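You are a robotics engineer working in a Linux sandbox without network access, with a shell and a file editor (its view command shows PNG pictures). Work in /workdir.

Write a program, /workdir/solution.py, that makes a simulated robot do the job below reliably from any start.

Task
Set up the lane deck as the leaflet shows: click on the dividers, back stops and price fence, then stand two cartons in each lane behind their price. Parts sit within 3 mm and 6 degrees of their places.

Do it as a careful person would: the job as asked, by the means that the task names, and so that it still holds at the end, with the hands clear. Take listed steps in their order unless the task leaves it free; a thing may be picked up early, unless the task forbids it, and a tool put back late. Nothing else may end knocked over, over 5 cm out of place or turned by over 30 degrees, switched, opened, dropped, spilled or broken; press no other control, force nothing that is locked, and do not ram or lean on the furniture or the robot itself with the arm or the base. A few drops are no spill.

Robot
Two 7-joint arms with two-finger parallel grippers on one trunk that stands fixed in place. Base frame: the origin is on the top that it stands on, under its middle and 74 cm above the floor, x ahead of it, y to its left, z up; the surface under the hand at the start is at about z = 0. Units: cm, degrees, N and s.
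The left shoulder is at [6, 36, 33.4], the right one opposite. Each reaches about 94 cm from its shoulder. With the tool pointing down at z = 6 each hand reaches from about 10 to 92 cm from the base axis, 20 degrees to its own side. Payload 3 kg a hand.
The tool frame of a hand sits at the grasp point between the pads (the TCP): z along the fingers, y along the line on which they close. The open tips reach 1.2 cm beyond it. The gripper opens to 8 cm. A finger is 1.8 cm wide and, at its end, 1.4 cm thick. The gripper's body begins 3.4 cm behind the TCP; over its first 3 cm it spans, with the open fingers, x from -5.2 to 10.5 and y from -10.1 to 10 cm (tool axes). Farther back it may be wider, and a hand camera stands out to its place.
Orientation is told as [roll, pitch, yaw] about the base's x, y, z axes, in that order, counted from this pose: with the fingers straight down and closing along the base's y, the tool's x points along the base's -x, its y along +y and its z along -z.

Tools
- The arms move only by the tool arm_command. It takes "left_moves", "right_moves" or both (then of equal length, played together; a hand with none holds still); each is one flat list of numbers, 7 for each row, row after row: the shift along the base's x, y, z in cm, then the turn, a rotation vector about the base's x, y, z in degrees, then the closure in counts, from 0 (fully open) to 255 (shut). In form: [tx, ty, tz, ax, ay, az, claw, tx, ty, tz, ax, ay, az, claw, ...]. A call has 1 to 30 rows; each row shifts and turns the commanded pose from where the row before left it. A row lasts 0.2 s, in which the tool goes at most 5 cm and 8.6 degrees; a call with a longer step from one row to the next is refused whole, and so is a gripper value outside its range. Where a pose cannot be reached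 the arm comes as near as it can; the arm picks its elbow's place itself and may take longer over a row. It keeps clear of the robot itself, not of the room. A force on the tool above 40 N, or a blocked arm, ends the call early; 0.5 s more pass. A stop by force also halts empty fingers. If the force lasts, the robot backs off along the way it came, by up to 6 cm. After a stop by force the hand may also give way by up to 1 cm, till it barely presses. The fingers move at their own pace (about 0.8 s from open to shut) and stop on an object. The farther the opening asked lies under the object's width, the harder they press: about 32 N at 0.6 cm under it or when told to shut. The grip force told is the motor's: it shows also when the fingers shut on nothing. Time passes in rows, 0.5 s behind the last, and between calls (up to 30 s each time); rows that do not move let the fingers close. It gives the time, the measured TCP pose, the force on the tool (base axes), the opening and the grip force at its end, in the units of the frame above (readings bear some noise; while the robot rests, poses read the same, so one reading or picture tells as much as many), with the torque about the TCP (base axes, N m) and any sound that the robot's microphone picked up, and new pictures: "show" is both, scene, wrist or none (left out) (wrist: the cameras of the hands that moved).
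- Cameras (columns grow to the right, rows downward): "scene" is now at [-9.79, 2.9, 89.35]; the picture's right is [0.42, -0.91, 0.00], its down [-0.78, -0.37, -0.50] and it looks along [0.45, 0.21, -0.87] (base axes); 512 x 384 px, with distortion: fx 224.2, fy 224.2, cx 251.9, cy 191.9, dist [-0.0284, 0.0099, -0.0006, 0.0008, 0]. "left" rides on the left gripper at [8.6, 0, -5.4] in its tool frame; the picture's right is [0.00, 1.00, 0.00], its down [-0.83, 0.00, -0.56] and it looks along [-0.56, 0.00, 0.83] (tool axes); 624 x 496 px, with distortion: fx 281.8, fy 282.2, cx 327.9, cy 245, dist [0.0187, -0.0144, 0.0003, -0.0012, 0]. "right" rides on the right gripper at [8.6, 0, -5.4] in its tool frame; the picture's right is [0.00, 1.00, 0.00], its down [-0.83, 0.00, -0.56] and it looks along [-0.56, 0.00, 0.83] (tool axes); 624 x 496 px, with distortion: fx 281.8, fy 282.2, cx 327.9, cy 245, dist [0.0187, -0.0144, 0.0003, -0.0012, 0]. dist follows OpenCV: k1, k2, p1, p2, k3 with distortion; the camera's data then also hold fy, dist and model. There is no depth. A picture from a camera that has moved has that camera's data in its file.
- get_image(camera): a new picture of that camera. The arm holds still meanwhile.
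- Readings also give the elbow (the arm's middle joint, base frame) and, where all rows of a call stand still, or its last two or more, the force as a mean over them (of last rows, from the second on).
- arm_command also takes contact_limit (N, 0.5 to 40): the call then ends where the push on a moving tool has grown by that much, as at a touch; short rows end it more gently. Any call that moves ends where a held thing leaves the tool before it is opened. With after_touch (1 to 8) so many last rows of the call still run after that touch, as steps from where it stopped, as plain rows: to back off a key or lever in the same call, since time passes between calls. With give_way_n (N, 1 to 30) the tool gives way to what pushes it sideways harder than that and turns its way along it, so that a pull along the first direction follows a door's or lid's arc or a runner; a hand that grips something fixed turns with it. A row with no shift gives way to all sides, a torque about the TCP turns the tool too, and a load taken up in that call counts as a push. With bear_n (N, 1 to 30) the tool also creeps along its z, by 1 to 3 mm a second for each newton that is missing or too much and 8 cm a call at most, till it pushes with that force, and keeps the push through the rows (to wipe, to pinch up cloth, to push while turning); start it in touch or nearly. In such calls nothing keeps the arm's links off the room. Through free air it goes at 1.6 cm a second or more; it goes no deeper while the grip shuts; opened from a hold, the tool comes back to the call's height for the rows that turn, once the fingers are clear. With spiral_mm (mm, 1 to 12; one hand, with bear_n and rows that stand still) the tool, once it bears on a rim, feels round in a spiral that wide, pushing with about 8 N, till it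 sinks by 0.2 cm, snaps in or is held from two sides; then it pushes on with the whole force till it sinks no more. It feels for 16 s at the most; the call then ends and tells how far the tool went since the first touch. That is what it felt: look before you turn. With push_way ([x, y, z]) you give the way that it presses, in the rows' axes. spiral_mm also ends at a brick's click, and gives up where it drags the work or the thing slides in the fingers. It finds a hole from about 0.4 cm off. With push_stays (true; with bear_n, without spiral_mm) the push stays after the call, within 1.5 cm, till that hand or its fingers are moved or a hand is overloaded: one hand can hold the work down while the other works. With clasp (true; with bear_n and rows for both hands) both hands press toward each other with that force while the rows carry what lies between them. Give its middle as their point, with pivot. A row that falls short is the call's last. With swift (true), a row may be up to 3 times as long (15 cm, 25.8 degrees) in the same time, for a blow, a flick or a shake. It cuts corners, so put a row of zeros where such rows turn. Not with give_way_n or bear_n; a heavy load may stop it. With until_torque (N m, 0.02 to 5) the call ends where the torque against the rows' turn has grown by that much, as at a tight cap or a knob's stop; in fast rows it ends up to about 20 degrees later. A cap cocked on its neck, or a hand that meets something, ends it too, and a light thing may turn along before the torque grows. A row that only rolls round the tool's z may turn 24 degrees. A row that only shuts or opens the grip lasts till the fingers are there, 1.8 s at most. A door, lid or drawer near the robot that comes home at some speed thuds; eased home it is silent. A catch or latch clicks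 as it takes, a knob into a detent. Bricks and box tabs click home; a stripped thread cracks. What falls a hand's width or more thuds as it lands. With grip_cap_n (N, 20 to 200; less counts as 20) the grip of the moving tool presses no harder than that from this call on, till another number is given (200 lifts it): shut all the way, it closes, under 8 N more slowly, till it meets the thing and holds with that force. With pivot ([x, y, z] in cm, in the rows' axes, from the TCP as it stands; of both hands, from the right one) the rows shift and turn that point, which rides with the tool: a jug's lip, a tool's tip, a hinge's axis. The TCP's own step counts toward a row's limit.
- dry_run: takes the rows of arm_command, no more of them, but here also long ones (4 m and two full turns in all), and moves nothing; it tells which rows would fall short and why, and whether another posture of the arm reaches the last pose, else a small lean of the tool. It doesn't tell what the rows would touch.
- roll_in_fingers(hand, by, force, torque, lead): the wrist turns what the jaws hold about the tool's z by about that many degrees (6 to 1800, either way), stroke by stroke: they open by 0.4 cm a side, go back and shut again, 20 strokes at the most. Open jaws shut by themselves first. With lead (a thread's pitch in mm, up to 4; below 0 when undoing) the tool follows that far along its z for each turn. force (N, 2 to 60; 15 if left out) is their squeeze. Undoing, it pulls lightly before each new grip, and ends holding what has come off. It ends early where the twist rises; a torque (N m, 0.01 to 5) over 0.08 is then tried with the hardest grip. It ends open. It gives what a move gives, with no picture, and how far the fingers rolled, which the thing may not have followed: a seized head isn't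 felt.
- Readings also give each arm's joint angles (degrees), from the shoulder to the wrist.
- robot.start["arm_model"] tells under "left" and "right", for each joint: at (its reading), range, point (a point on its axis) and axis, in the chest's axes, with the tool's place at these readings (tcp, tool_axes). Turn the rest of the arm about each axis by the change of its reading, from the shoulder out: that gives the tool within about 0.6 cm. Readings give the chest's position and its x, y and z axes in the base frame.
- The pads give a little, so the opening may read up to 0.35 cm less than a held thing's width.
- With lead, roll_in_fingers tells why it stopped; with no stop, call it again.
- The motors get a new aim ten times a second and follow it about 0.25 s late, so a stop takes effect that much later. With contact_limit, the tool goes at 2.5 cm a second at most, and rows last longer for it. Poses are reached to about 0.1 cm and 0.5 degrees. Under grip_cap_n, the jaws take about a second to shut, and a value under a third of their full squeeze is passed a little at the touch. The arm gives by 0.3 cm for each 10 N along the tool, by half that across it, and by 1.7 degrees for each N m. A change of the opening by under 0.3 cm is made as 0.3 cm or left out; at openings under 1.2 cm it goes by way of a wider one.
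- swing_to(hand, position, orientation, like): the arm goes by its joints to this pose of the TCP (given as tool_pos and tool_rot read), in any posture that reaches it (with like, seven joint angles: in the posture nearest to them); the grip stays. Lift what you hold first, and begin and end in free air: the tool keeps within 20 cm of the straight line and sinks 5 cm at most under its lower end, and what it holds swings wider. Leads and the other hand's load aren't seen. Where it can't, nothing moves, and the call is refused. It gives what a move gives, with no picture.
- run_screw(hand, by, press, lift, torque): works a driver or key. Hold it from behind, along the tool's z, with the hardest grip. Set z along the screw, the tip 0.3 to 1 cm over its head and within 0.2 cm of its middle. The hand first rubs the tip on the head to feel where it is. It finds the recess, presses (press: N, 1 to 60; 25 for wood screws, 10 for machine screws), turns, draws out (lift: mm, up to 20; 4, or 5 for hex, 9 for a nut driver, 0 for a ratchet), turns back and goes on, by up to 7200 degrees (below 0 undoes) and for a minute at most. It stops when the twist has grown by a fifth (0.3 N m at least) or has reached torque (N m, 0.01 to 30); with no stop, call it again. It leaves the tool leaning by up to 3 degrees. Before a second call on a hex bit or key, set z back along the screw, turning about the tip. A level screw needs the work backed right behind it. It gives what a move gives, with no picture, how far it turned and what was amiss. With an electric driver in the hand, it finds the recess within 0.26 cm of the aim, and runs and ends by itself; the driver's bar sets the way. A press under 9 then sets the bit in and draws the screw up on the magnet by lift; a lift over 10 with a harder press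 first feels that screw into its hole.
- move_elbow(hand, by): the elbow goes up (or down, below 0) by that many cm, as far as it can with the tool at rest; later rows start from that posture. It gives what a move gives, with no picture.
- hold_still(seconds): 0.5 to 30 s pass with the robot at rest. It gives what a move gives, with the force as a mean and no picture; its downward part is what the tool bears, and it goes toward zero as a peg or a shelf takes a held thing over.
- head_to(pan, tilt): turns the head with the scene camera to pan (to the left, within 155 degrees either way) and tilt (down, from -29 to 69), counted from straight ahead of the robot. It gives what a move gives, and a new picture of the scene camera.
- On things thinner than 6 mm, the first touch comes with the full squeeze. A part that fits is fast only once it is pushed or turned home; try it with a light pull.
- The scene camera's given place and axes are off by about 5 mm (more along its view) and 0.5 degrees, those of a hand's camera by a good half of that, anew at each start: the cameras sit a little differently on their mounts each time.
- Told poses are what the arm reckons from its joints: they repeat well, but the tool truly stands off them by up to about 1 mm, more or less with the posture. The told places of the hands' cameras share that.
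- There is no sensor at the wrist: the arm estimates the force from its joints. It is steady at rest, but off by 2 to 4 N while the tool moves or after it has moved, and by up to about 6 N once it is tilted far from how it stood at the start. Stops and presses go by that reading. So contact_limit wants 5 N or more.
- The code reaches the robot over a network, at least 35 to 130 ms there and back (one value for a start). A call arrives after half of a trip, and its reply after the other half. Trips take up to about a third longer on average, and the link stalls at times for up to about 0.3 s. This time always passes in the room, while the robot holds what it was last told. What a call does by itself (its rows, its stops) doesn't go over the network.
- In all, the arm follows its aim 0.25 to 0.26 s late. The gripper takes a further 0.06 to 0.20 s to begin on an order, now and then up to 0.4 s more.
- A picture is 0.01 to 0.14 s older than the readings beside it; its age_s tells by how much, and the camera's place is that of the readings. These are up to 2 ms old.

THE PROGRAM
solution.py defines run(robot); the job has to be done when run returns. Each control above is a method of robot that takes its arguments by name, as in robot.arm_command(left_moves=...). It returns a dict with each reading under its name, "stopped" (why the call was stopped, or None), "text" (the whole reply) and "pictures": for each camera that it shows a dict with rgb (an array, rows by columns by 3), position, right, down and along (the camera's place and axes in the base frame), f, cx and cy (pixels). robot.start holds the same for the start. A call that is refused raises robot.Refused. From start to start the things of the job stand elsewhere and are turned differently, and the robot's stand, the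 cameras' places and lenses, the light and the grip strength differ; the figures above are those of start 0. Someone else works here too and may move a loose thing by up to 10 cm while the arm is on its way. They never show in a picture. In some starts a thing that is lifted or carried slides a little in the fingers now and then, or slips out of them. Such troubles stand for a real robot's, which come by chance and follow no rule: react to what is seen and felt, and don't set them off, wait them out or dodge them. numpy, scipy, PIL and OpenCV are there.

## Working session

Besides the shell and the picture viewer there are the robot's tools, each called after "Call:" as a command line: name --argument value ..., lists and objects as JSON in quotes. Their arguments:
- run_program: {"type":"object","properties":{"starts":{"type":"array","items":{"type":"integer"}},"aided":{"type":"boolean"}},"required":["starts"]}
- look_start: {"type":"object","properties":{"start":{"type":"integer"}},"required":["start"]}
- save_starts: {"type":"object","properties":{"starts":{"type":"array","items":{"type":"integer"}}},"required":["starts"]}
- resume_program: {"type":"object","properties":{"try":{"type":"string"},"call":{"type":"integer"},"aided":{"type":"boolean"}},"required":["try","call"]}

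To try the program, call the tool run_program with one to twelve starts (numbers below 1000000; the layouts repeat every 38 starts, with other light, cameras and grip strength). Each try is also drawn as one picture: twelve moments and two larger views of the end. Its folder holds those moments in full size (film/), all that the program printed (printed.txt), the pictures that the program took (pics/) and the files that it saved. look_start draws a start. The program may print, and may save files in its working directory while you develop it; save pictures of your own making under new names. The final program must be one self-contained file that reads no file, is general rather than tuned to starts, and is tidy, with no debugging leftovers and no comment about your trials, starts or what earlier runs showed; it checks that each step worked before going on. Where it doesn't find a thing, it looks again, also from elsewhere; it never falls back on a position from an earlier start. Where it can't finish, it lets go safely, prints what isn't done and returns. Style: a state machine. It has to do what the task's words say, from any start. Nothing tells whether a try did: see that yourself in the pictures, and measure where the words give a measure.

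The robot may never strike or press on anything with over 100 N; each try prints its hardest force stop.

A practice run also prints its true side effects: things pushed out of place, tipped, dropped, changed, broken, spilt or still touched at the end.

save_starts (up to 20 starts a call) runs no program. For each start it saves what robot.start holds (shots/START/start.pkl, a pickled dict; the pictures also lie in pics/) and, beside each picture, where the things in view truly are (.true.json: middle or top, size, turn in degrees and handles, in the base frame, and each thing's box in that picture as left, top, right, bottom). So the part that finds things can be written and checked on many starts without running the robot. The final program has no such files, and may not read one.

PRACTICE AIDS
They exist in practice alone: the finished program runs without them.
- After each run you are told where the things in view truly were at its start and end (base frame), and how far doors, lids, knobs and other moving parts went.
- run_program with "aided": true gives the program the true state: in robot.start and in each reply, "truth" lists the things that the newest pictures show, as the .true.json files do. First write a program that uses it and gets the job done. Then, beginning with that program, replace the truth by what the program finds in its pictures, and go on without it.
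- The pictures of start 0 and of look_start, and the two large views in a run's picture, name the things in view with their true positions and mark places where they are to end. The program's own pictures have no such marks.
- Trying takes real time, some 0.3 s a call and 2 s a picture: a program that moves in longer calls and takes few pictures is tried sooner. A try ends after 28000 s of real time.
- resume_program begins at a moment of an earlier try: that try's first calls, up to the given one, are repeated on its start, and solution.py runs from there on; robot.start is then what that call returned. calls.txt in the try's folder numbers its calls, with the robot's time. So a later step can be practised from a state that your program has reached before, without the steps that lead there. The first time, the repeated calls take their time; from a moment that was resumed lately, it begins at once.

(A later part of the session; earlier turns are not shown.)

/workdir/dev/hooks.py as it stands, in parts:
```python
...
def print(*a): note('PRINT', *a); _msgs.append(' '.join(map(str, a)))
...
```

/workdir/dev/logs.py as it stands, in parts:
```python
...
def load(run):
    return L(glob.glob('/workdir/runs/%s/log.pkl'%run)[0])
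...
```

```bash
cd /workdir && sed -n 290,540p src/e_plan.py
```

```text
    def moves(self, thing, goals, goal_costs, options=None):
        """The moves that stand the thing at one of the goals."""
        found = []
        for arm in self.arms:
            takes = [(cost, grip) for cost, grip in self.takes(arm, thing, options) if grip.stands]
            found += self.endings(arm, thing, takes, goals, goal_costs)
        return found

    def placings(self, thing, place, from_anywhere=False):
        """The moves that bring the standing thing to the place, the cheapest first; what clicks is held centrally."""
        goals, found = np.array(place.kind.twins(place.frame)), []
        costs = np.array([apart(thing.frame, goal)[1] / 120 for goal in goals])
        costs += apart(thing.frame, place.frame)[0] / 15
        for arm in self.arms:
            takes = [(grip.cost, grip) for grip in TOP_GRIPS[thing.kind]] if from_anywhere else self.takes(arm, thing)
            if thing.kind not in CARTONS:
                takes = [(cost + grip.cost, grip) for cost, grip in takes
                         if (np.abs(grip.tool[:2, 3]) < (2.1, 3.7)).all()]
            found += self.endings(arm, thing, takes, goals, costs, place)
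        return cheapest_first(found)

    def nudges(self, thing, place):
        """The moves that shift a carton by its very top, where the fingers fit in beside the others."""
        beside = [other for other in self.things if other.in_lane]
        return cheapest_first([Nudge(arm, thing, grip, place, cost + arm.parked) for arm in self.arms
                               for cost, grip in self.takes(arm, thing, NUDGE_GRIPS[thing.kind], beside)])

    def stagings(self, thing, place, can_end):
        """Moves that stand the thing on the table where it can be taken with a grip that also suits its place."""
        frames, costs = self.spots(thing)
        onward = np.full(len(frames), np.inf)
        lasts = self.placings(thing, place, True)[:40] if len(frames) else []
        for last in itertools.islice(filter(can_end, lasts), 12):
            tools = frames @ last.grip.tool
            taking = self.reach_costs(last.arm, tools, [last.grip] * len(frames), self.obstacles(thing))
            onward = np.minimum(onward, last.cost + taking)
        costs += onward
        best = [at for at in np.argsort(costs) if np.isfinite(costs[at]) and not thing.is_at(frames[at], 2, 10)][:25]
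        for options in (TOP_GRIPS, ALL_GRIPS):
            yield from varied(self.moves(thing, frames[best], costs[best], options[thing.kind]))

    def pressings(self, thing):
        """The moves that bring shut fingers just over the clicked part's top edge, the cheapest first."""
        top, tips = thing.kind.shape.corners[:, 2].max() + 0.3, moved(finger_boxes(0)[0], CUBE)
        options = [Grip(raised(grip.tool, top - moved(grip.tool, tips)[:, 2].min()), 0, grip.cost, grip.way_out, (0, 0))
                   for grip in TOP_GRIPS[thing.kind] if grip.width < 1 and grip.cost < 1]
        return cheapest_first([Move(arm, thing, grip, thing.frame, thing.place, cost)
                               for arm in self.arms for cost, grip in self.takes(arm, thing, options)])[:8]

    def handovers(self, giver, thing, takes):
        """The moves that hold the thing out to the other hand, from takes given as (cost, grip)."""
        tops, obstacles, pairs = TOP_GRIPS[thing.kind], self.obstacles(thing), []
        for cost, grip in takes[:40]:
            costs = crowding([top.tool @ top.hand_before for top in tops], grip.tool @ grip.hand_after)
            costs += [cost + top.cost / 2 for top in tops]
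            pairs += [(costs[at], grip, tops[at]) for at in np.argsort(costs)[:2] if np.isfinite(costs[at])]
        return [move for cost, grip, top in sorted(pairs, key=lambda pair: pair[0])[:8]
                for move in self.meetings(giver, thing, grip, top, cost, obstacles)]

    def meetings(self, giver, thing, grip, top, cost, obstacles):
        """The best handovers from one grip to another, with the two hands leaning towards each other."""
        between = unit(grip.tool[:3, 2] + top.tool[:3, 2] + 0.01 * top.tool[:3, 0])
        downs = [unit(between + bias * top.tool[:3, 2]) for bias in (0, 1)]
        tips = [pose(rotation=Rotation.align_vectors([-Z], [down])[0].as_matrix()) for down in downs]
        turns = [spin(z=yaw) @ tip @ shift(*-thing.kind.shape.middle) for tip in tips for yaw in range(0, 360, 30)]
        turns = [turn for turn in turns if (turn @ (grip.tool - top.tool))[1, 2] * giver.side <= 0]
        points = grid((26, 36, 44), (-12, 0, 12), (14, 20)).reshape(-1, 3)
        frames = np.array([shift(*point) @ turn for point in points for turn in turns])
        costs = cost + frames[:, 2, 3] / 6
        costs += self.reach_costs(giver, frames @ grip.tool, [grip] * len(frames), obstacles, False)
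        frames, costs = frames[np.isfinite(costs)], costs[np.isfinite(costs)]
        if not len(frames):
            return []
        costs += self.reach_costs(giver.partner, frames @ top.tool, [top] * len(frames), obstacles)
        costs += 3 - clearance(shift(z=-14) @ frames[:, None] @ thing.kind.shape.boxes, obstacles[1:]).clip(0)
        links = [arm.chain.link_boxes(arm.chain.solve(frames @ one.tool)[0])
                 for arm, one in ((giver, grip), (giver.partner, top))]
        costs += crowding(*links)
        return [Handover(giver, thing, grip, frames[at], None, costs[at])
                for at in np.argsort(costs)[:3] if np.isfinite(costs[at])]

    def receptions(self, given):
        """The moves by which the free hand can take the part that the other one holds out, the cheapest first."""
        arm, thing, giver_boxes = given.arm.partner, given.thing, given.arm.boxes()
        moves = [Move(arm, thing, grip, thing.frame, None, cost / 2)
                 for cost, grip in self.takes(arm, thing, TOP_GRIPS[thing.kind])]
        for move in moves:
            move.cost += crowding([move.grasp @ move.grip.hand_before], giver_boxes, 1.0)[0]
        return cheapest_first([move for move in moves if np.isfinite(move.cost)])[:15]

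    def fits(self, move):
        """Whether the hand, as it holds the part now, has room at the goal."""
        grip = Grip(move.hold, move.grip.width, 0, move.grip.way_out)
        return bool(self.endings(move.arm, move.thing, [(0, grip)], np.array([move.goal]), 0))

    def spots(self, thing, tip=np.eye(4), away_from=()):
        """Poses in which the thing, turned so, may rest on the free table, and how awkward each is."""
        spots = grid((-14, -6, 2, 9, 12, 15), range(-42, 43, 6), range(-180, 180, 45)).reshape(-1, 3)
        frames = np.array([self.deck @ shift(x, y) @ spin(z=yaw) for x, y, yaw in spots]) @ thing.kind.resting(tip)
        obstacles = [*self.obstacles(thing)[1:], *self.trunk_boxes]
        gaps = clearance(frames[:, None] @ thing.kind.shape.boxes, obstacles, far=6)
        costs = np.linalg.norm(frames[:, :3, 3] - thing.middle, axis=1) / 20 + (6 - gaps) / 2 + np.abs(spots[:, 1]) / 30
        costs += np.abs(spots[:, 2]) / 180 * (tip[2, 2] == 1)
        for point in self.used_spots:
            costs += 3 * (np.linalg.norm(frames[:, :3, 3] - point, axis=1) < 2)
        for point in away_from:
            gaps[np.linalg.norm(frames[:, :3, 3] - point, axis=1) < 17] = 0
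        best = [at for at in np.argsort(costs) if gaps[at] > 2][:120]
        return frames[best], costs[best]

    def pushes(self, thing):
        """The ways to shove the thing to where it is easier to grip, the cheapest first."""
        fingers, obstacles, found = OPEN_HAND if thing.kind is FENCE else SHUT_HAND, self.obstacles(thing), []
        if thing.kind is FENCE:
            ways = [(0, aside, 1.55 + lean / 100, lean, 0)
                    for lean in (0, 3, 6, 10, 14, 18) for aside in (0, -1.5, 1.5, -3, 3)]
        else:
            ways = [(heading, 0, thing.lowest + height, 0, yaw)
                    for heading in range(0, 360, 45) for height in (1.55, 2.2, 3.2) for yaw in range(0, 360, 90)]
        for heading, group in itertools.groupby(ways, key=lambda way: way[0]):
            course = shift(*thing.middle[:2]) @ pose(rotation=self.deck[:3, :3]) @ spin(z=heading)
            lanes = np.array([[course @ shift(behind, aside, height) @ spin(y=-lean) @ spin(z=yaw) @ TOOL_DOWN
                               for behind in np.arange(10, -14, -0.1)] for _, aside, height, lean, yaw in group])

            def meeting(frame, gap):
                boxes = frame @ thing.kind.shape.boxes
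                gaps = [clearance(lane[:, None] @ fingers.hand_before, boxes, 1) for lane in lanes]
                return np.array([lane[np.argmax(gap > along)] for lane, along in zip(lanes, gaps)])

            local, starts = inverse(course) @ thing.frame, meeting(thing.frame, 0.4)
            squared = spin(z=math.degrees(math.atan(local[0, 1] / local[1, 1])) if thing.kind is FENCE else 0)
            start_costs = [self.reach_costs(arm, starts, [fingers] * len(lanes), self.obstacles()) for arm in self.arms]
            if not np.isfinite(start_costs).any():
                continue
            for distance in np.arange(1.5, 12, 0.5 if thing.kind is FENCE else 1.5):
                goal = course @ shift(-distance) @ squared @ local
                room = clearance([raised(goal, 0.3) @ thing.kind.shape.boxes], [*obstacles, *self.trunk_boxes])[0]
                if room < -0.3:
                    break
                ends = meeting(goal, 0)
                takes = [take for arm in self.arms for take in self.suppose(thing, goal, self.takes, arm, thing)]
                afterwards = min([HOPELESS, *(cost for cost, _ in takes)]) + distance / 10
                off_middle = np.abs(moved(inverse(course), ends[:, :3, 3])[:, 1]) / 5
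                for arm, costs in zip(self.arms, start_costs):
                    costs = costs + self.reach_costs(arm, ends, [fingers] * len(lanes), obstacles)
                    found += [Push(arm, thing, fingers, start, end, goal, cost)
                              for start, end, cost in zip(starts, ends, costs + afterwards + off_middle)
                              if np.isfinite(cost) and apart(start, end)[0] > 1]
        return cheapest_first(found)

    @staticmethod
    def suppose(thing, frame, question, *arguments):
        """The answer to the question if the thing stood in that pose."""
        true_frame, thing.frame = thing.frame, frame
        answer = question(*arguments)
        thing.frame = true_frame
        return answer

    def rightings(self, thing, away_from=()):
        """Moves that stand the thing on the free table or, if it has fallen, hand it over to be stood there."""
        spots = self.spots(thing, away_from=away_from)
        yield from varied(self.moves(thing, *spots))
        if thing.upright:
            yield from varied(self.moves(thing, *spots, ALL_GRIPS[thing.kind]))
        else:
            yield from cheapest_first([move for arm in self.arms
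                                       for move in self.handovers(arm, thing, self.takes(arm, thing))])[:12]

    def layings(self, thing):
        """Moves that lay the fallen thing, as it is, on the free table where it can be righted."""
        spots = self.spots(thing, pose(rotation=thing.frame[:3, :3]))
        moves = cheapest_first([move for arm in self.arms
                                for move in self.endings(arm, thing, self.takes(arm, thing), *spots)])
        tried = []
        for move in moves:
            known = any(np.less(apart(move.goal, goal), (15, 30)).all() for goal in [thing.frame, *tried])
            if len(tried) < 8 and not known:
                tried.append(move.goal)
                if self.suppose(thing, thing.kind.laid_down(move.goal), lambda: any(self.rightings(thing))):
                    yield from [other for other in moves if np.allclose(other.goal, move.goal)][:3]

    def shifts(self, thing, away_from=()):
        """Moves that bring the thing nearer to standing free on the table."""
        yield from self.rightings(thing, away_from)
        if not thing.upright:
            yield from self.layings(thing)

    def options(self, place, can_end):
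        """Moves that help to fill the place, the most direct first."""
        loose = [thing for thing in self.things if not thing.place]
        over_deck, needed = [self.deck @ DECK_BOX @ np.diag((1, 1, 12, 1))], place.frame @ place.kind.shape.boxes
        on_deck = [thing for thing in loose if clearance([thing.boxes], over_deck)[0] < 0]
        intruders = [thing for thing in on_deck if clearance([thing.boxes], needed)[0] < 0.1]
        fitting = [thing for thing in loose if thing.kind is place.kind and set(intruders) <= {thing}]
        for thing in loose:
            if thing.kind is FENCE and thing.upright and not any(self.takes(arm, thing) for arm in self.arms):
                yield from [push for push in self.pushes(thing)[:6] if push.cost < HOPELESS]
        for thing in on_deck:
            if place.just_missed_by(thing) and place.nudges < 3:
                yield from self.nudges(thing, place)[:6]
            if thing in fitting and thing.upright:
                yield from self.placings(thing, place)[:6]
        for thing in on_deck:
            yield from self.shifts(thing)
        for thing in on_deck:
            yield from self.pushes(thing)[:6]
        moves = [move for thing in fitting if thing.upright for move in self.placings(thing, place)]
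        yield from sorted(moves, key=lambda move: move.cost + move.arm.parked)[:40]
        for thing in sorted(fitting, key=lambda thing: not thing.upright):
            yield from self.stagings(thing, place, can_end) if thing.upright else self.shifts(thing)
            if thing.kind is FENCE:
                yield from self.pushes(thing)[:6]
        cramped = [thing.middle for thing in (intruders or fitting)[:1]] + [place.frame[:3, 3]]
        movable = loose + [thing for thing in self.things
                           if thing.kind in CARTONS and thing.place and thing.place.rank > place.rank]
        gaps = [np.linalg.norm(thing.middle - cramped, axis=1).min() for thing in movable]
        for thing in [movable[at] for at in np.argsort(gaps) if 0 < gaps[at] < 15 and (intruders or fitting)]:
            yield from self.shifts(thing, cramped)
        for thing in fitting:
            yield from self.pushes(thing)[:6]

    def onward(self, move):
        """Other ends for a move whose part is in the hand: standing on the table, in the other hand, or laid down."""
        arm, thing = move.arm, move.thing
        takes = [(0, Grip(move.hold, move.grip.width, 0, move.grip.way_out))]
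        avoided = [move.goal[:3, 3]] if move.tries > 1 and not move.place else []
        yield from cheapest_first(self.endings(arm, thing, takes, *self.spots(thing, away_from=avoided)))[:20]
        if move.tries < 2:
            yield from [other for other in cheapest_first(self.handovers(arm, thing, takes))
                        if np.greater(apart(other.goal, move.goal), (5, 20)).any()]
        for tip in [pose(rotation=(move.tool_at_lift @ inverse(move.hold))[:3, :3]), *thing.kind.rests[1:]]:
            spots = self.spots(thing, pose(rotation=tip[:3, :3]), avoided)
            yield from cheapest_first(self.endings(arm, thing, takes, *spots))[:10]

    def sights(self, arm, target, distance, pitch, yaw):
        """Poses of the tool from which its camera looks at the target, those nearest the wish first."""
        options = grid(pitch + np.arange(-30, 31, 10), (-20, 0, 20), yaw + np.arange(-45, 46, 15)).reshape(-1, 3)
        tools = Rotation.from_euler('yxz', options, degrees=True).as_matrix()
        tools = np.array([pose(rotation=rotation) for rotation in tools]) @ TOOL_DOWN
        cameras = tools @ CAMERA_ON_TOOL
        tools[:, :3, 3] = target - distance * cameras[:, :3, :3] @ unit(np.array([0, -0.16, 1])) - cameras[:, :3, 3]
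        costs = self.reach_costs(arm, tools, [OPEN_HAND] * len(tools), self.obstacles())
        costs += (((options - (pitch, 0, yaw)) / (15, 15, 25)) ** 2).sum(1)
        gaps = clearance(tools[:, None] @ hand_boxes(FULL_OPENING), [*self.obstacles(), *self.trunk_boxes])
        costs[gaps < 2.5] = np.inf
        return [tools[at] for at in np.argsort(costs)[:5] if np.isfinite(costs[at])]
```

```bash
cd /workdir && timeout 500 python3 -m tmp.q50 fa $(cd runs; ls -d 025_*/log.pkl 026_*/log.pkl 028_*/log.pkl 029_*/log.pkl 030_*/log.pkl | cut -d/ -f1) > tmp/fa.txt 2>&1; cat > tmp/q51.py <<'EOF'
import pickle, numpy as np, itertools
np.set_printoptions(suppress=True,linewidth=220,precision=1)
R=pickle.load(open('/workdir/tmp/fa.pkl','rb'))+pickle.load(open('/workdir/tmp/fb.pkl','rb'))
for k,g in itertools.groupby(R,key=lambda r:(r[0],r[1],r[3])):
    g=list(g); good=[r for r in g if r[6]<0.35]; bad=[r for r in g if r[6]>=0.5]
    f=lambda r:'%.2f/%.2f e%.1f t%.0f(%d)'%(r[4],r[5],r[6],r[7],r[8])
    good.sort(key=lambda r:-r[4]); bad.sort(key=lambda r:-r[4])
    print(k[0][:3],k[0][9:],k[1],k[2][:6],'GOOD',*[f(r) for r in good[:1]],'| BAD',*[f(r)+';' for r in bad[:3]])
EOF
python3 -m tmp.q51
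```

```text
025 18 56 moth b GOOD 0.96/0.72 e0.1 t0(0) | BAD 0.66/0.40 e0.6 t0(0); 0.54/0.39 e1.4 t90(0); 0.52/0.40 e1.3 t90(0);
025 18 71 flush  GOOD 0.86/0.77 e0.1 t0(0) | BAD 0.51/0.30 e1.1 t90(0); 0.48/0.28 e0.9 t90(0); 0.46/0.38 e1.2 t0(0);
025 2 52 flush  GOOD 0.92/0.65 e0.2 t0(0) | BAD 0.54/0.41 e1.3 t0(0); 0.54/0.34 e1.1 t90(0); 0.46/0.27 e0.9 t90(0);
025 22 66 flush  GOOD 0.94/0.75 e0.2 t0(0) | BAD 0.61/0.44 e1.0 t90(0); 0.60/0.38 e1.0 t90(0); 0.54/0.46 e1.2 t0(0);
025 3 70 flush  GOOD 0.91/0.77 e0.2 t0(0) | BAD 0.57/0.42 e1.0 t90(0); 0.46/0.26 e0.6 t0(0); 0.42/0.21 e1.1 t90(0);
026 8 96 flush  GOOD 0.93/0.58 e0.2 t0(0) | BAD 0.55/0.39 e1.1 t90(0); 0.48/0.26 e2.0 t90(0); 0.44/0.27 e1.3 t90(0);
028 15 87 moth b GOOD 0.92/0.63 e0.1 t90(90) | BAD 0.68/0.35 e1.3 t0(90); 0.67/0.37 e1.3 t0(90); 0.57/0.41 e1.1 t90(90);
028 15 98 moth b GOOD 0.91/0.57 e0.2 t90(90) | BAD 0.58/0.36 e1.3 t0(90); 0.58/0.38 e1.2 t90(90); 0.56/0.38 e1.3 t0(90);
028 17 73 flush  GOOD 0.87/0.75 e0.2 t0(0) | BAD 0.52/0.34 e1.0 t90(0); 0.49/0.31 e1.1 t90(0); 0.45/0.20 e1.1 t90(0);
028 8 79 air fr GOOD 0.96/0.55 e0.3 t0(0) | BAD 0.47/0.34 e1.5 t90(0); 0.45/0.31 e1.9 t90(0); 0.42/0.25 e1.6 t90(0);
029 21 70 flush  GOOD 0.91/0.65 e0.1 t0(0) | BAD 0.57/0.42 e1.1 t90(0); 0.49/0.29 e1.0 t90(0); 0.44/0.27 e1.1 t90(0);
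029 23 75 moth b GOOD 0.94/0.60 e0.1 t0(0) | BAD 0.56/0.30 e1.0 t0(0); 0.51/0.23 e1.3 t90(0); 0.51/0.29 e1.3 t90(0);
029 26 65 flush  GOOD 0.91/0.66 e0.0 t0(0) | BAD 0.62/0.43 e1.1 t90(0); 0.60/0.38 e1.1 t90(0);
029 9 74 moth b GOOD 0.94/0.59 e0.2 t0(0) | BAD 0.60/0.42 e1.6 t0(0); 0.58/0.40 e2.5 t90(0); 0.57/0.28 e0.9 t0(0);
030 28 56 flush  GOOD 0.74/0.68 e0.2 t0(0) | BAD 0.60/0.25 e1.3 t2(0); 0.60/0.25 e0.5 t0(0); 0.59/0.30 e0.9 t86(0);
030 29 69 moth b GOOD 0.98/0.71 e0.2 t0(0) | BAD 0.51/0.36 e1.4 t90(0); 0.50/0.38 e1.2 t90(0); 0.46/0.32 e1.5 t90(0);
030 29 79 rose s GOOD 0.94/0.77 e0.2 t0(0) | BAD
030 32 58 rose s GOOD 0.91/0.70 e0.2 t85(86) | BAD 0.76/0.45 e0.8 t90(86); 0.73/0.32 e0.6 t85(86); 0.73/0.46 e1.5 t87(86);
030 32 67 rose s GOOD 0.90/0.67 e0.1 t0(0) | BAD
031 12 73 flush  GOOD 0.93/0.79 e0.1 t0(0) | BAD 0.52/0.38 e1.1 t90(0); 0.51/0.37 e2.4 t90(0); 0.50/0.33 e1.1 t90(0);
031 34 54 moth b GOOD 0.89/0.73 e0.1 t0(0) | BAD 0.62/0.36 e0.6 t0(0); 0.60/0.47 e1.3 t90(0); 0.57/0.37 e0.7 t0(0);
031 35 74 air fr GOOD 0.95/0.74 e0.2 t0(0) | BAD 0.47/0.31 e1.7 t90(0); 0.44/0.32 e1.6 t90(0); 0.44/0.26 e1.8 t90(0);
031 35 89 rose s GOOD 0.72/0.56 e0.2 t6(0) | BAD 0.69/0.35 e1.5 t11(0); 0.61/0.42 e0.5 t22(0); 0.61/0.42 e1.5 t2(0);
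031 35 95 rose s GOOD 0.70/0.53 e0.1 t0(0) | BAD 0.72/0.51 e0.7 t11(0); 0.68/0.51 e1.8 t5(0); 0.66/0.59 e0.7 t7(0);
033 73 56 air fr GOOD 0.96/0.65 e0.1 t0(0) | BAD 0.52/0.35 e1.6 t90(0); 0.52/0.31 e1.6 t90(0); 0.52/0.33 e1.6 t90(0);
034 78 66 moth b GOOD 0.81/0.49 e0.2 t90(90) | BAD 0.65/0.36 e1.4 t90(90); 0.63/0.36 e1.4 t0(90); 0.60/0.31 e1.5 t0(90);
034 78 81 flush  GOOD 0.89/0.57 e0.2 t0(0) | BAD 0.53/0.28 e1.1 t90(0); 0.53/0.23 e0.8 t90(0); 0.44/0.20 e1.1 t90(0);
034 94 71 air fr GOOD 0.97/0.63 e0.1 t0(0) | BAD 0.48/0.32 e1.6 t90(0); 0.45/0.34 e1.6 t90(0);
037 80 36 flush  GOOD 0.68/0.75 e0.2 t1(0) | BAD 0.75/0.41 e1.2 t86(0); 0.74/0.47 e0.8 t14(0); 0.73/0.40 e1.2 t85(0);
037 80 92 flush  GOOD 0.89/0.85 e0.1 t90(90) | BAD 0.61/0.51 e1.3 t90(90); 0.59/0.54 e1.1 t0(90); 0.57/0.38 e1.2 t90(90);
```

```bash
cd /workdir && sed -n 786,860p runs/037_start80/notes.txt | cut -c1-260
```

```text
  #508 arm_c left rows=9 t=894.5 [47.69, -15.38, 9.22] [10.7, -24.8, -76.8] F [-1.4, 0.2, -0.6] w 3.54 e 47.18 q [29, 53, 39, 86, 120, -33, -159]
  #509 move_ left rows=0 t=896.0 [47.67, -15.43, 9.23] [10.7, -24.9, -76.8] F [-1.8, -0.8, -2.2] w 3.54 e 48.19 q [43, 49, 14, 80, 159, -26, -188]
    TEXT left hand out of reach, approached as far as the arm can: row 1
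STATE aim 
  #510 picture 91 left
    TRUTH aim flush block carton off(tool) [ 2.01  0.08 -0.03] tilt 71 yaw -47.0 mine -72.5 FAR
  AIM flush block carton slide [0. 0. 0. 0. 0. 0.] deck [0. 0. 0. 0. 0. 0.]
STATE stand 
  #511 arm_c left rows=1 t=897.7 [47.7, -15.44, 9.24] [10.7, -24.8, -76.9] F [-1.7, -0.8, -2.2] w 3.54 e 48.19 q [43, 49, 14, 80, 159, -26, -188]
  #512 arm_c left rows=2 t=898.7 [47.69, -15.34, 8.62] [10.7, -24.8, -76.9] F [-1.6, -0.6, 0.5] w 3.54 e 48.0 q [43, 49, 14, 80, 159, -26, -188]
  #513 arm_c left rows=5 t=900.4 [47.69, -15.37, 7.58] [10.6, -24.9, -76.8] F [-0.8, -0.4, 5.1] w 3.54 e 47.41 q [39, 51, 21, 81, 145, -26, -176]
STATE release 
  #514 arm_c left rows=1 t=901.8 [47.69, -15.37, 7.57] [10.7, -24.8, -76.9] F [-0.5, 0.8, 0.9] w 4.36 e 47.41 q [40, 51, 21, 81, 145, -26, -176]
  #515 arm_c left rows=4 t=903.2 [46.36, -13.53, 11.82] [10.8, -24.8, -76.9] F [0.1, 0.5, 0.1] w 4.36 e 51.4 q [37, 43, 24, 89, 145, -27, -175]
PRINT flush block carton: it was laid down
STATE search_near 
  #516 dry_run left hand would fall short: row 5, 6, 7, 8, 9, 10, 11, 12, 13, 14, 15, 16 (row 5: joint 5, 6 at its end (1 is at the shoulder); short by 3.6 cm and 6.0 degrees; another posture of the arm reaches the last pose)
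  #517 dry_run left hand would fall short: row 4, 5, 6, 7, 8, 9, 10, 11, 12, 13, 14, 15 (row 4: joint 5, 6 at its end (1 is at the shoulder); short by 1.2 cm and 2.0 degrees; another posture of the arm reaches the last pose)
  #518 dry_run left hand would fall short: row 3, 4, 5, 6, 7, 8, 9, 10, 11, 12, 13, 14 (row 3: joint 5, 6 at its end (1 is at the shoulder); short by 0.5 cm and 3.0 degrees; another posture of the arm reaches the last pose)
  #519 dry_run left hand would fall short: row 2, 3, 4, 5, 6, 7, 8, 9, 10, 11, 12, 13 (row 2: joint 6 at its end (1 is at the shoulder); short by 0.3 cm and 2.0 degrees; another posture of the arm reaches the last pose)
  #520 dry_run left hand would fall short: row 3, 4, 5, 6, 7, 8, 9, 10, 11, 12, 13, 14, 15, 16 (row 3: joint 5, 6 at its end (1 is at the shoulder); short by 0.4 cm and 2.0 degrees; another posture of the arm reaches the last pose)
  #521 dry_run left hand would fall short: row 3, 4, 5, 6, 7, 8, 9, 10, 11, 12, 13, 14, 15 (row 3: joint 5, 6 at its end (1 is at the shoulder); short by 1.1 cm and 8.0 degrees; another posture of the arm reaches the last pose)
  #522 dry_run left hand would fall short: row 3, 4, 5, 6, 7, 8, 9, 10, 11, 12, 13, 14 (row 3: joint 5, 6 at its end (1 is at the shoulder); short by 0.3 cm and 2.0 degrees; another posture of the arm reaches the last pose)
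  #523 dry_run left hand would fall short: row 3, 4, 5, 6, 7, 8, 9, 10, 11, 12, 13 (row 3: joint 5, 6 at its end (1 is at the shoulder); short by 1.2 cm and 7.0 degrees; another posture of the arm reaches the last pose)
  #524 dry_run left hand would fall short: row 4, 5, 6, 7, 8, 9, 10, 11, 12, 13, 14, 15, 16, 17, 18 (row 4: joint 5, 6 at its end (1 is at the shoulder); short by 0.7 cm and 7.0 degrees; another posture of the arm reaches the last pose)
  #525 dry_run left hand would fall short: row 3, 4, 5, 6, 7, 8, 9, 10, 11, 12, 13, 14, 15, 16, 17 (row 3: joint 5, 6 at its end (1 is at the shoulder); short by 0.8 cm and 7.0 degrees; another posture of the arm reaches the last pose)
  #526 dry_run left hand would fall short: row 3, 4, 5, 6, 7, 8, 9, 10, 11, 12 (row 3: joint 5, 6 at its end (1 is at the shoulder); short by 0.5 cm and 3.0 degrees; another posture of the arm reaches the last pose)
  #527 dry_run left hand would fall short: row 3, 4, 5, 6, 7, 8, 9, 10, 11 (row 3: joint 5, 6 at its end (1 is at the shoulder); short by 1.5 cm and 8.0 degrees; another posture of the arm reaches the last pose)
  #528 dry_run left hand would fall short: row 5, 6, 7, 8, 9, 10, 11, 12, 13, 14, 15, 16 (row 5: joint 5, 6 at its end (1 is at the shoulder); short by 3.6 cm and 6.0 degrees; another posture of the arm reaches the last pose)
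  #529 dry_run left hand would fall short: row 4, 5, 6, 7, 8, 9, 10, 11, 12, 13, 14, 15 (row 4: joint 5, 6 at its end (1 is at the shoulder); short by 1.2 cm and 2.0 degrees; another posture of the arm reaches the last pose)
  #530 dry_run left hand would fall short: row 5, 6, 7, 8, 9, 10, 11, 12, 13, 14, 15, 16, 17, 18, 19, 20, 21, 22, 23, 24, 25, 26 (row 5: joint 5, 6 at its end (1 is at the shoulder); short by 0.4 cm and 5.0 degrees; another posture of the arm reaches the last 
  #531 dry_run left hand would fall short: row 4, 5, 6, 7, 8, 9, 10, 11, 12, 13, 14, 15, 16, 17, 18, 19, 20, 21, 22, 23, 24 (row 4: joint 5, 6, 7 at its end (1 is at the shoulder); short by 0.6 cm and 7.0 degrees; another posture of the arm reaches the last po
  #532 dry_run left hand would fall short: row 4, 5, 6, 7, 8, 9, 10, 11, 12, 13, 14, 15, 16, 17, 18, 19, 20, 21, 22, 23, 24, 25, 26, 27, 28, 29 (row 4: joint 5, 6 at its end (1 is at the shoulder); short by 0.2 cm and 5.0 degrees; another posture of the arm re
  #533 dry_run left hand would fall short: row 4, 5, 6, 7, 8, 9, 10, 11, 12, 13, 14, 15, 16, 17, 18, 19, 20, 21, 22, 23, 24, 25, 26, 27, 28 (row 4: joint 5, 6, 7 at its end (1 is at the shoulder); short by 0.5 cm and 8.0 degrees; another posture of the arm rea
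  #534 dry_run left hand would fall short: row 4, 5, 6, 7, 8, 9, 10, 11, 12, 13, 14, 15, 16, 17, 18, 19, 20, 21, 22, 23, 24, 25 (row 4: joint 5, 6 at its end (1 is at the shoulder); short by 0.3 cm and 4.0 degrees; another posture of the arm reaches the last p
  #535 dry_run left hand would fall short: row 4, 5, 6, 7, 8, 9, 10, 11, 12, 13, 14, 15, 16, 17, 18, 19, 20, 21, 22, 23, 24 (row 4: joint 5, 6, 7 at its end (1 is at the shoulder); short by 0.6 cm and 8.0 degrees; another posture of the arm reaches the last po
  #536 dry_run left hand would fall short: row 4, 5, 6, 7, 8, 9, 10, 11, 12, 13, 14, 15, 16, 17, 18, 19, 20, 21, 22, 23, 24, 25, 26, 27 (row 4: joint 5, 6 at its end (1 is at the shoulder); short by 0.3 cm and 6.0 degrees; another posture of the arm reaches th
  #537 dry_run left hand would fall short: row 4, 5, 6, 7, 8, 9, 10, 11, 12, 13, 14, 15, 16, 17, 18, 19, 20, 21, 22, 23, 24, 25, 26 (row 4: joint 5, 6, 7 at its end (1 is at the shoulder); short by 0.5 cm and 7.0 degrees; another posture of the arm reaches the
  #538 dry_run left hand would fall short: row 4, 5, 6, 7, 8, 9, 10, 11, 12, 13, 14, 15, 16, 17, 18, 19, 20, 21, 22, 23, 24, 25, 26, 27 (row 4: joint 5, 6 at its end (1 is at the shoulder); short by 0.2 cm and 3.0 degrees; another posture of the arm reaches th
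  #539 dry_run left hand would fall short: row 4, 5, 6, 7, 8, 9, 10, 11, 12, 13, 14, 15, 16, 17, 18, 19, 20, 21, 22, 23, 24, 25, 26 (row 4: joint 6, 7 at its end (1 is at the shoulder); short by 0.5 cm and 7.0 degrees; another posture of the arm reaches the la
  #540 dry_run left hand would fall short: row 5, 6, 7, 8, 9, 10, 11, 12, 13, 14, 15, 16 (row 5: joint 5, 6 at its end (1 is at the shoulder); short by 3.6 cm and 6.0 degrees; another posture of the arm reaches the last pose)
  #541 dry_run left hand would fall short: row 4, 5, 6, 7, 8, 9, 10, 11, 12, 13, 14, 15 (row 4: joint 5, 6 at its end (1 is at the shoulder); short by 1.2 cm and 2.0 degrees; another posture of the arm reaches the last pose)
  #542 dry_run left hand would fall short: row 4, 5, 6, 7, 8, 9, 10, 11, 12, 13, 14 (row 4: joint 5, 6 at its end (1 is at the shoulder); short by 0.5 cm and 6.0 degrees; another posture of the arm reaches the last pose)
  #543 dry_run left hand would fall short: row 3, 4, 5, 6, 7, 8, 9, 10, 11, 12, 13 (row 3: joint 5, 6 at its end (1 is at the shoulder); short by 0.3 cm and 2.0 degrees; another posture of the arm reaches the last pose)
  #544 dry_run left hand would fall short: row 4, 5, 6, 7, 8, 9, 10, 11, 12 (row 4: joint 5, 6 at its end (1 is at the shoulder); short by 0.6 cm and 7.0 degrees; another posture of the arm reaches the last pose)
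  #545 dry_run left hand would fall short: row 3, 4, 5, 6, 7, 8, 9, 10, 11 (row 3: joint 5, 6 at its end (1 is at the shoulder); short by 0.5 cm and 4.0 degrees; another posture of the arm reaches the last pose)
  #546 dry_run left hand would fall short: row 4, 5, 6, 7, 8, 9, 10, 11, 12, 13, 14, 15, 16 (row 4: joint 5, 6 at its end (1 is at the shoulder); short by 0.4 cm and 4.0 degrees; another posture of the arm reaches the last pose)
  #547 dry_run left hand would fall short: row 4, 5, 6, 7, 8, 9, 10, 11, 12, 13, 14, 15 (row 4: joint 5, 6 at its end (1 is at the shoulder); short by 0.8 cm and 8.0 degrees; another posture of the arm reaches the last pose)
  #548 dry_run left hand would fall short: row 4, 5, 6, 7, 8, 9, 10, 11, 12, 13, 14, 15 (row 4: joint 5, 6 at its end (1 is at the shoulder); short by 0.6 cm and 7.0 degrees; another posture of the arm reaches the last pose)
  #549 dry_run left hand would fall short: row 3, 4, 5, 6, 7, 8, 9, 10, 11, 12, 13, 14 (row 3: joint 5, 6 at its end (1 is at the shoulder); short by 0.5 cm and 4.0 degrees; another posture of the arm reaches the last pose)
  #550 dry_run left hand would fall short: row 5, 6, 7, 8, 9, 10, 11, 12, 13, 14 (row 5: joint 5, 6 at its end (1 is at the shoulder); short by 0.7 cm and 7.0 degrees; another posture of the arm reaches the last pose)
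  #551 dry_run left hand would fall short: row 4, 5, 6, 7, 8, 9, 10, 11, 12, 13 (row 4: joint 5, 6 at its end (1 is at the shoulder); short by 0.5 cm and 4.0 degrees; another posture of the arm reaches the last pose)
  #552 dry_run left hand would fall short: row 5, 6, 7, 8, 9, 10, 11, 12, 13, 14, 15, 16 (row 5: joint 5, 6 at its end (1 is at the shoulder); short by 3.6 cm and 6.0 degrees; another posture of the arm reaches the last pose)
  #553 dry_run left hand would fall short: row 4, 5, 6, 7, 8, 9, 10, 11, 12, 13, 14, 15 (row 4: joint 5, 6 at its end (1 is at the shoulder); short by 1.2 cm and 2.0 degrees; another posture of the arm reaches the last pose)
  #554 dry_run left hand would fall short: row 3, 4, 5, 6 (row 3: joint 5, 6 at its end (1 is at the shoulder); short by 0.7 cm and 3.0 degrees; another posture of the arm reaches the last pose)
  #555 dry_run left hand would fall short: row 2, 3, 4, 5 (row 2: joint 5, 6 at its end (1 is at the shoulder); short by 0.6 cm and 2.0 degrees; another posture of the arm reaches the last pose)
  #556 dry_run left hand would fall short: row 3, 4, 5, 6 (row 3: joint 5, 6 at its end (1 is at the shoulder); short by 0.7 cm and 4.0 degrees; another posture of the arm reaches the last pose)
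  #557 dry_run left hand would fall short: row 2, 3, 4, 5 (row 2: joint 5, 6 at its end (1 is at the shoulder); short by 0.6 cm and 3.0 degrees; another posture of the arm reaches the last pose)
  #558 dry_run left hand would fall short: row 3, 4, 5, 6 (row 3: joint 5, 6 at its end (1 is at the shoulder); short by 0.8 cm and 4.0 degrees; another posture of the arm reaches the last pose)
  #559 dry_run left hand would fall short: row 2, 3, 4, 5 (row 2: joint 5, 6 at its end (1 is at the shoulder); short by 0.7 cm and 3.0 degrees; another posture of the arm reaches the last pose)
  #560 dry_run left hand would fall short: row 3, 4, 5, 6, 7 (row 3: joint 6 at its end (1 is at the shoulder); short by 0.8 cm and 4.0 degrees; another posture of the arm reaches the last pose)
  #561 dry_run left hand would fall short: row 2, 3, 4, 5, 6 (row 2: joint 5, 6 at its end (1 is at the shoulder); short by 0.8 cm and 3.0 degrees; another posture of the arm reaches the last pose)
  #562 dry_run left hand would fall short: row 3, 4 (row 3: joint 5, 6 at its end (1 is at the shoulder); short by 1.6 cm and 4.0 degrees; another posture of the arm reaches the last pose)
  #563 dry_run left hand would fall short: row 3, 4 (row 3: joint 5, 6 at its end (1 is at the shoulder); short by 2.6 cm and 5.0 degrees; another posture of the arm reaches the last pose)
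  #564 dry_run left hand would fall short: row 5, 6, 7, 8, 9, 10, 11, 12, 13, 14, 15, 16 (row 5: joint 5, 6 at its end (1 is at the shoulder); short by 3.6 cm and 6.0 degrees; another posture of the arm reaches the last pose)
  #565 dry_run left hand would fall short: row 4, 5, 6, 7, 8, 9, 10, 11, 12, 13, 14, 15 (row 4: joint 5, 6 at its end (1 is at the shoulder); short by 1.2 cm and 2.0 degrees; another posture of the arm reaches the last pose)
  #566 dry_run left hand would fall short: row 4, 5, 6, 7, 8, 9, 10, 11 (row 4: joint 5, 6 at its end (1 is at the shoulder); short by 1.0 cm and 8.0 degrees; another posture of the arm reaches the last pose)
  #567 dry_run left hand would fall short: row 3, 4, 5, 6, 7, 8, 9, 10 (row 3: joint 5, 6 at its end (1 is at the shoulder); short by 0.9 cm and 6.0 degrees; another posture of the arm reaches the last pose)
  #568 dry_run left hand would fall short: row 4, 5, 6, 7, 8, 9, 10, 11, 12, 13 (row 4: joint 5, 6 at its end (1 is at the shoulder); short by 0.6 cm and 7.0 degrees; another posture of the arm reaches the last pose)
  #569 dry_run left hand would fall short: row 3, 4, 5, 6, 7, 8, 9, 10, 11, 12 (row 3: joint 5, 6 at its end (1 is at the shoulder); short by 0.8 cm and 7.0 degrees; another posture of the arm reaches the last pose)
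  #570 dry_run left hand would fall short: row 4, 5, 6, 7, 8, 9, 10, 11, 12, 13, 14, 15 (row 4: joint 5, 6 at its end (1 is at the shoulder); short by 0.7 cm and 8.0 degrees; another posture of the arm reaches the last pose)
  #571 dry_run left hand would fall short: row 3, 4, 5, 6, 7, 8, 9, 10, 11, 12, 13, 14 (row 3: joint 5, 6 at its end (1 is at the shoulder); short by 0.6 cm and 6.0 degrees; another posture of the arm reaches the last pose)
  #572 dry_run left hand would fall short: row 4, 5, 6, 7, 8, 9, 10, 11, 12 (row 4: joint 5, 6 at its end (1 is at the shoulder); short by 0.7 cm and 6.0 degrees; another posture of the arm reaches the last pose)
  #573 dry_run left hand would fall short: row 3, 4, 5, 6, 7, 8, 9, 10, 11 (row 3: joint 5, 6 at its end (1 is at the shoulder); short by 0.9 cm and 7.0 degrees; another posture of the arm reaches the last pose)
  #574 dry_run left hand would fall short: row 3, 4, 5, 6, 7, 8, 9 (row 3: joint 5, 6 at its end (1 is at the shoulder); short by 0.3 cm and 2.0 degrees; another posture of the arm reaches the last pose)
```

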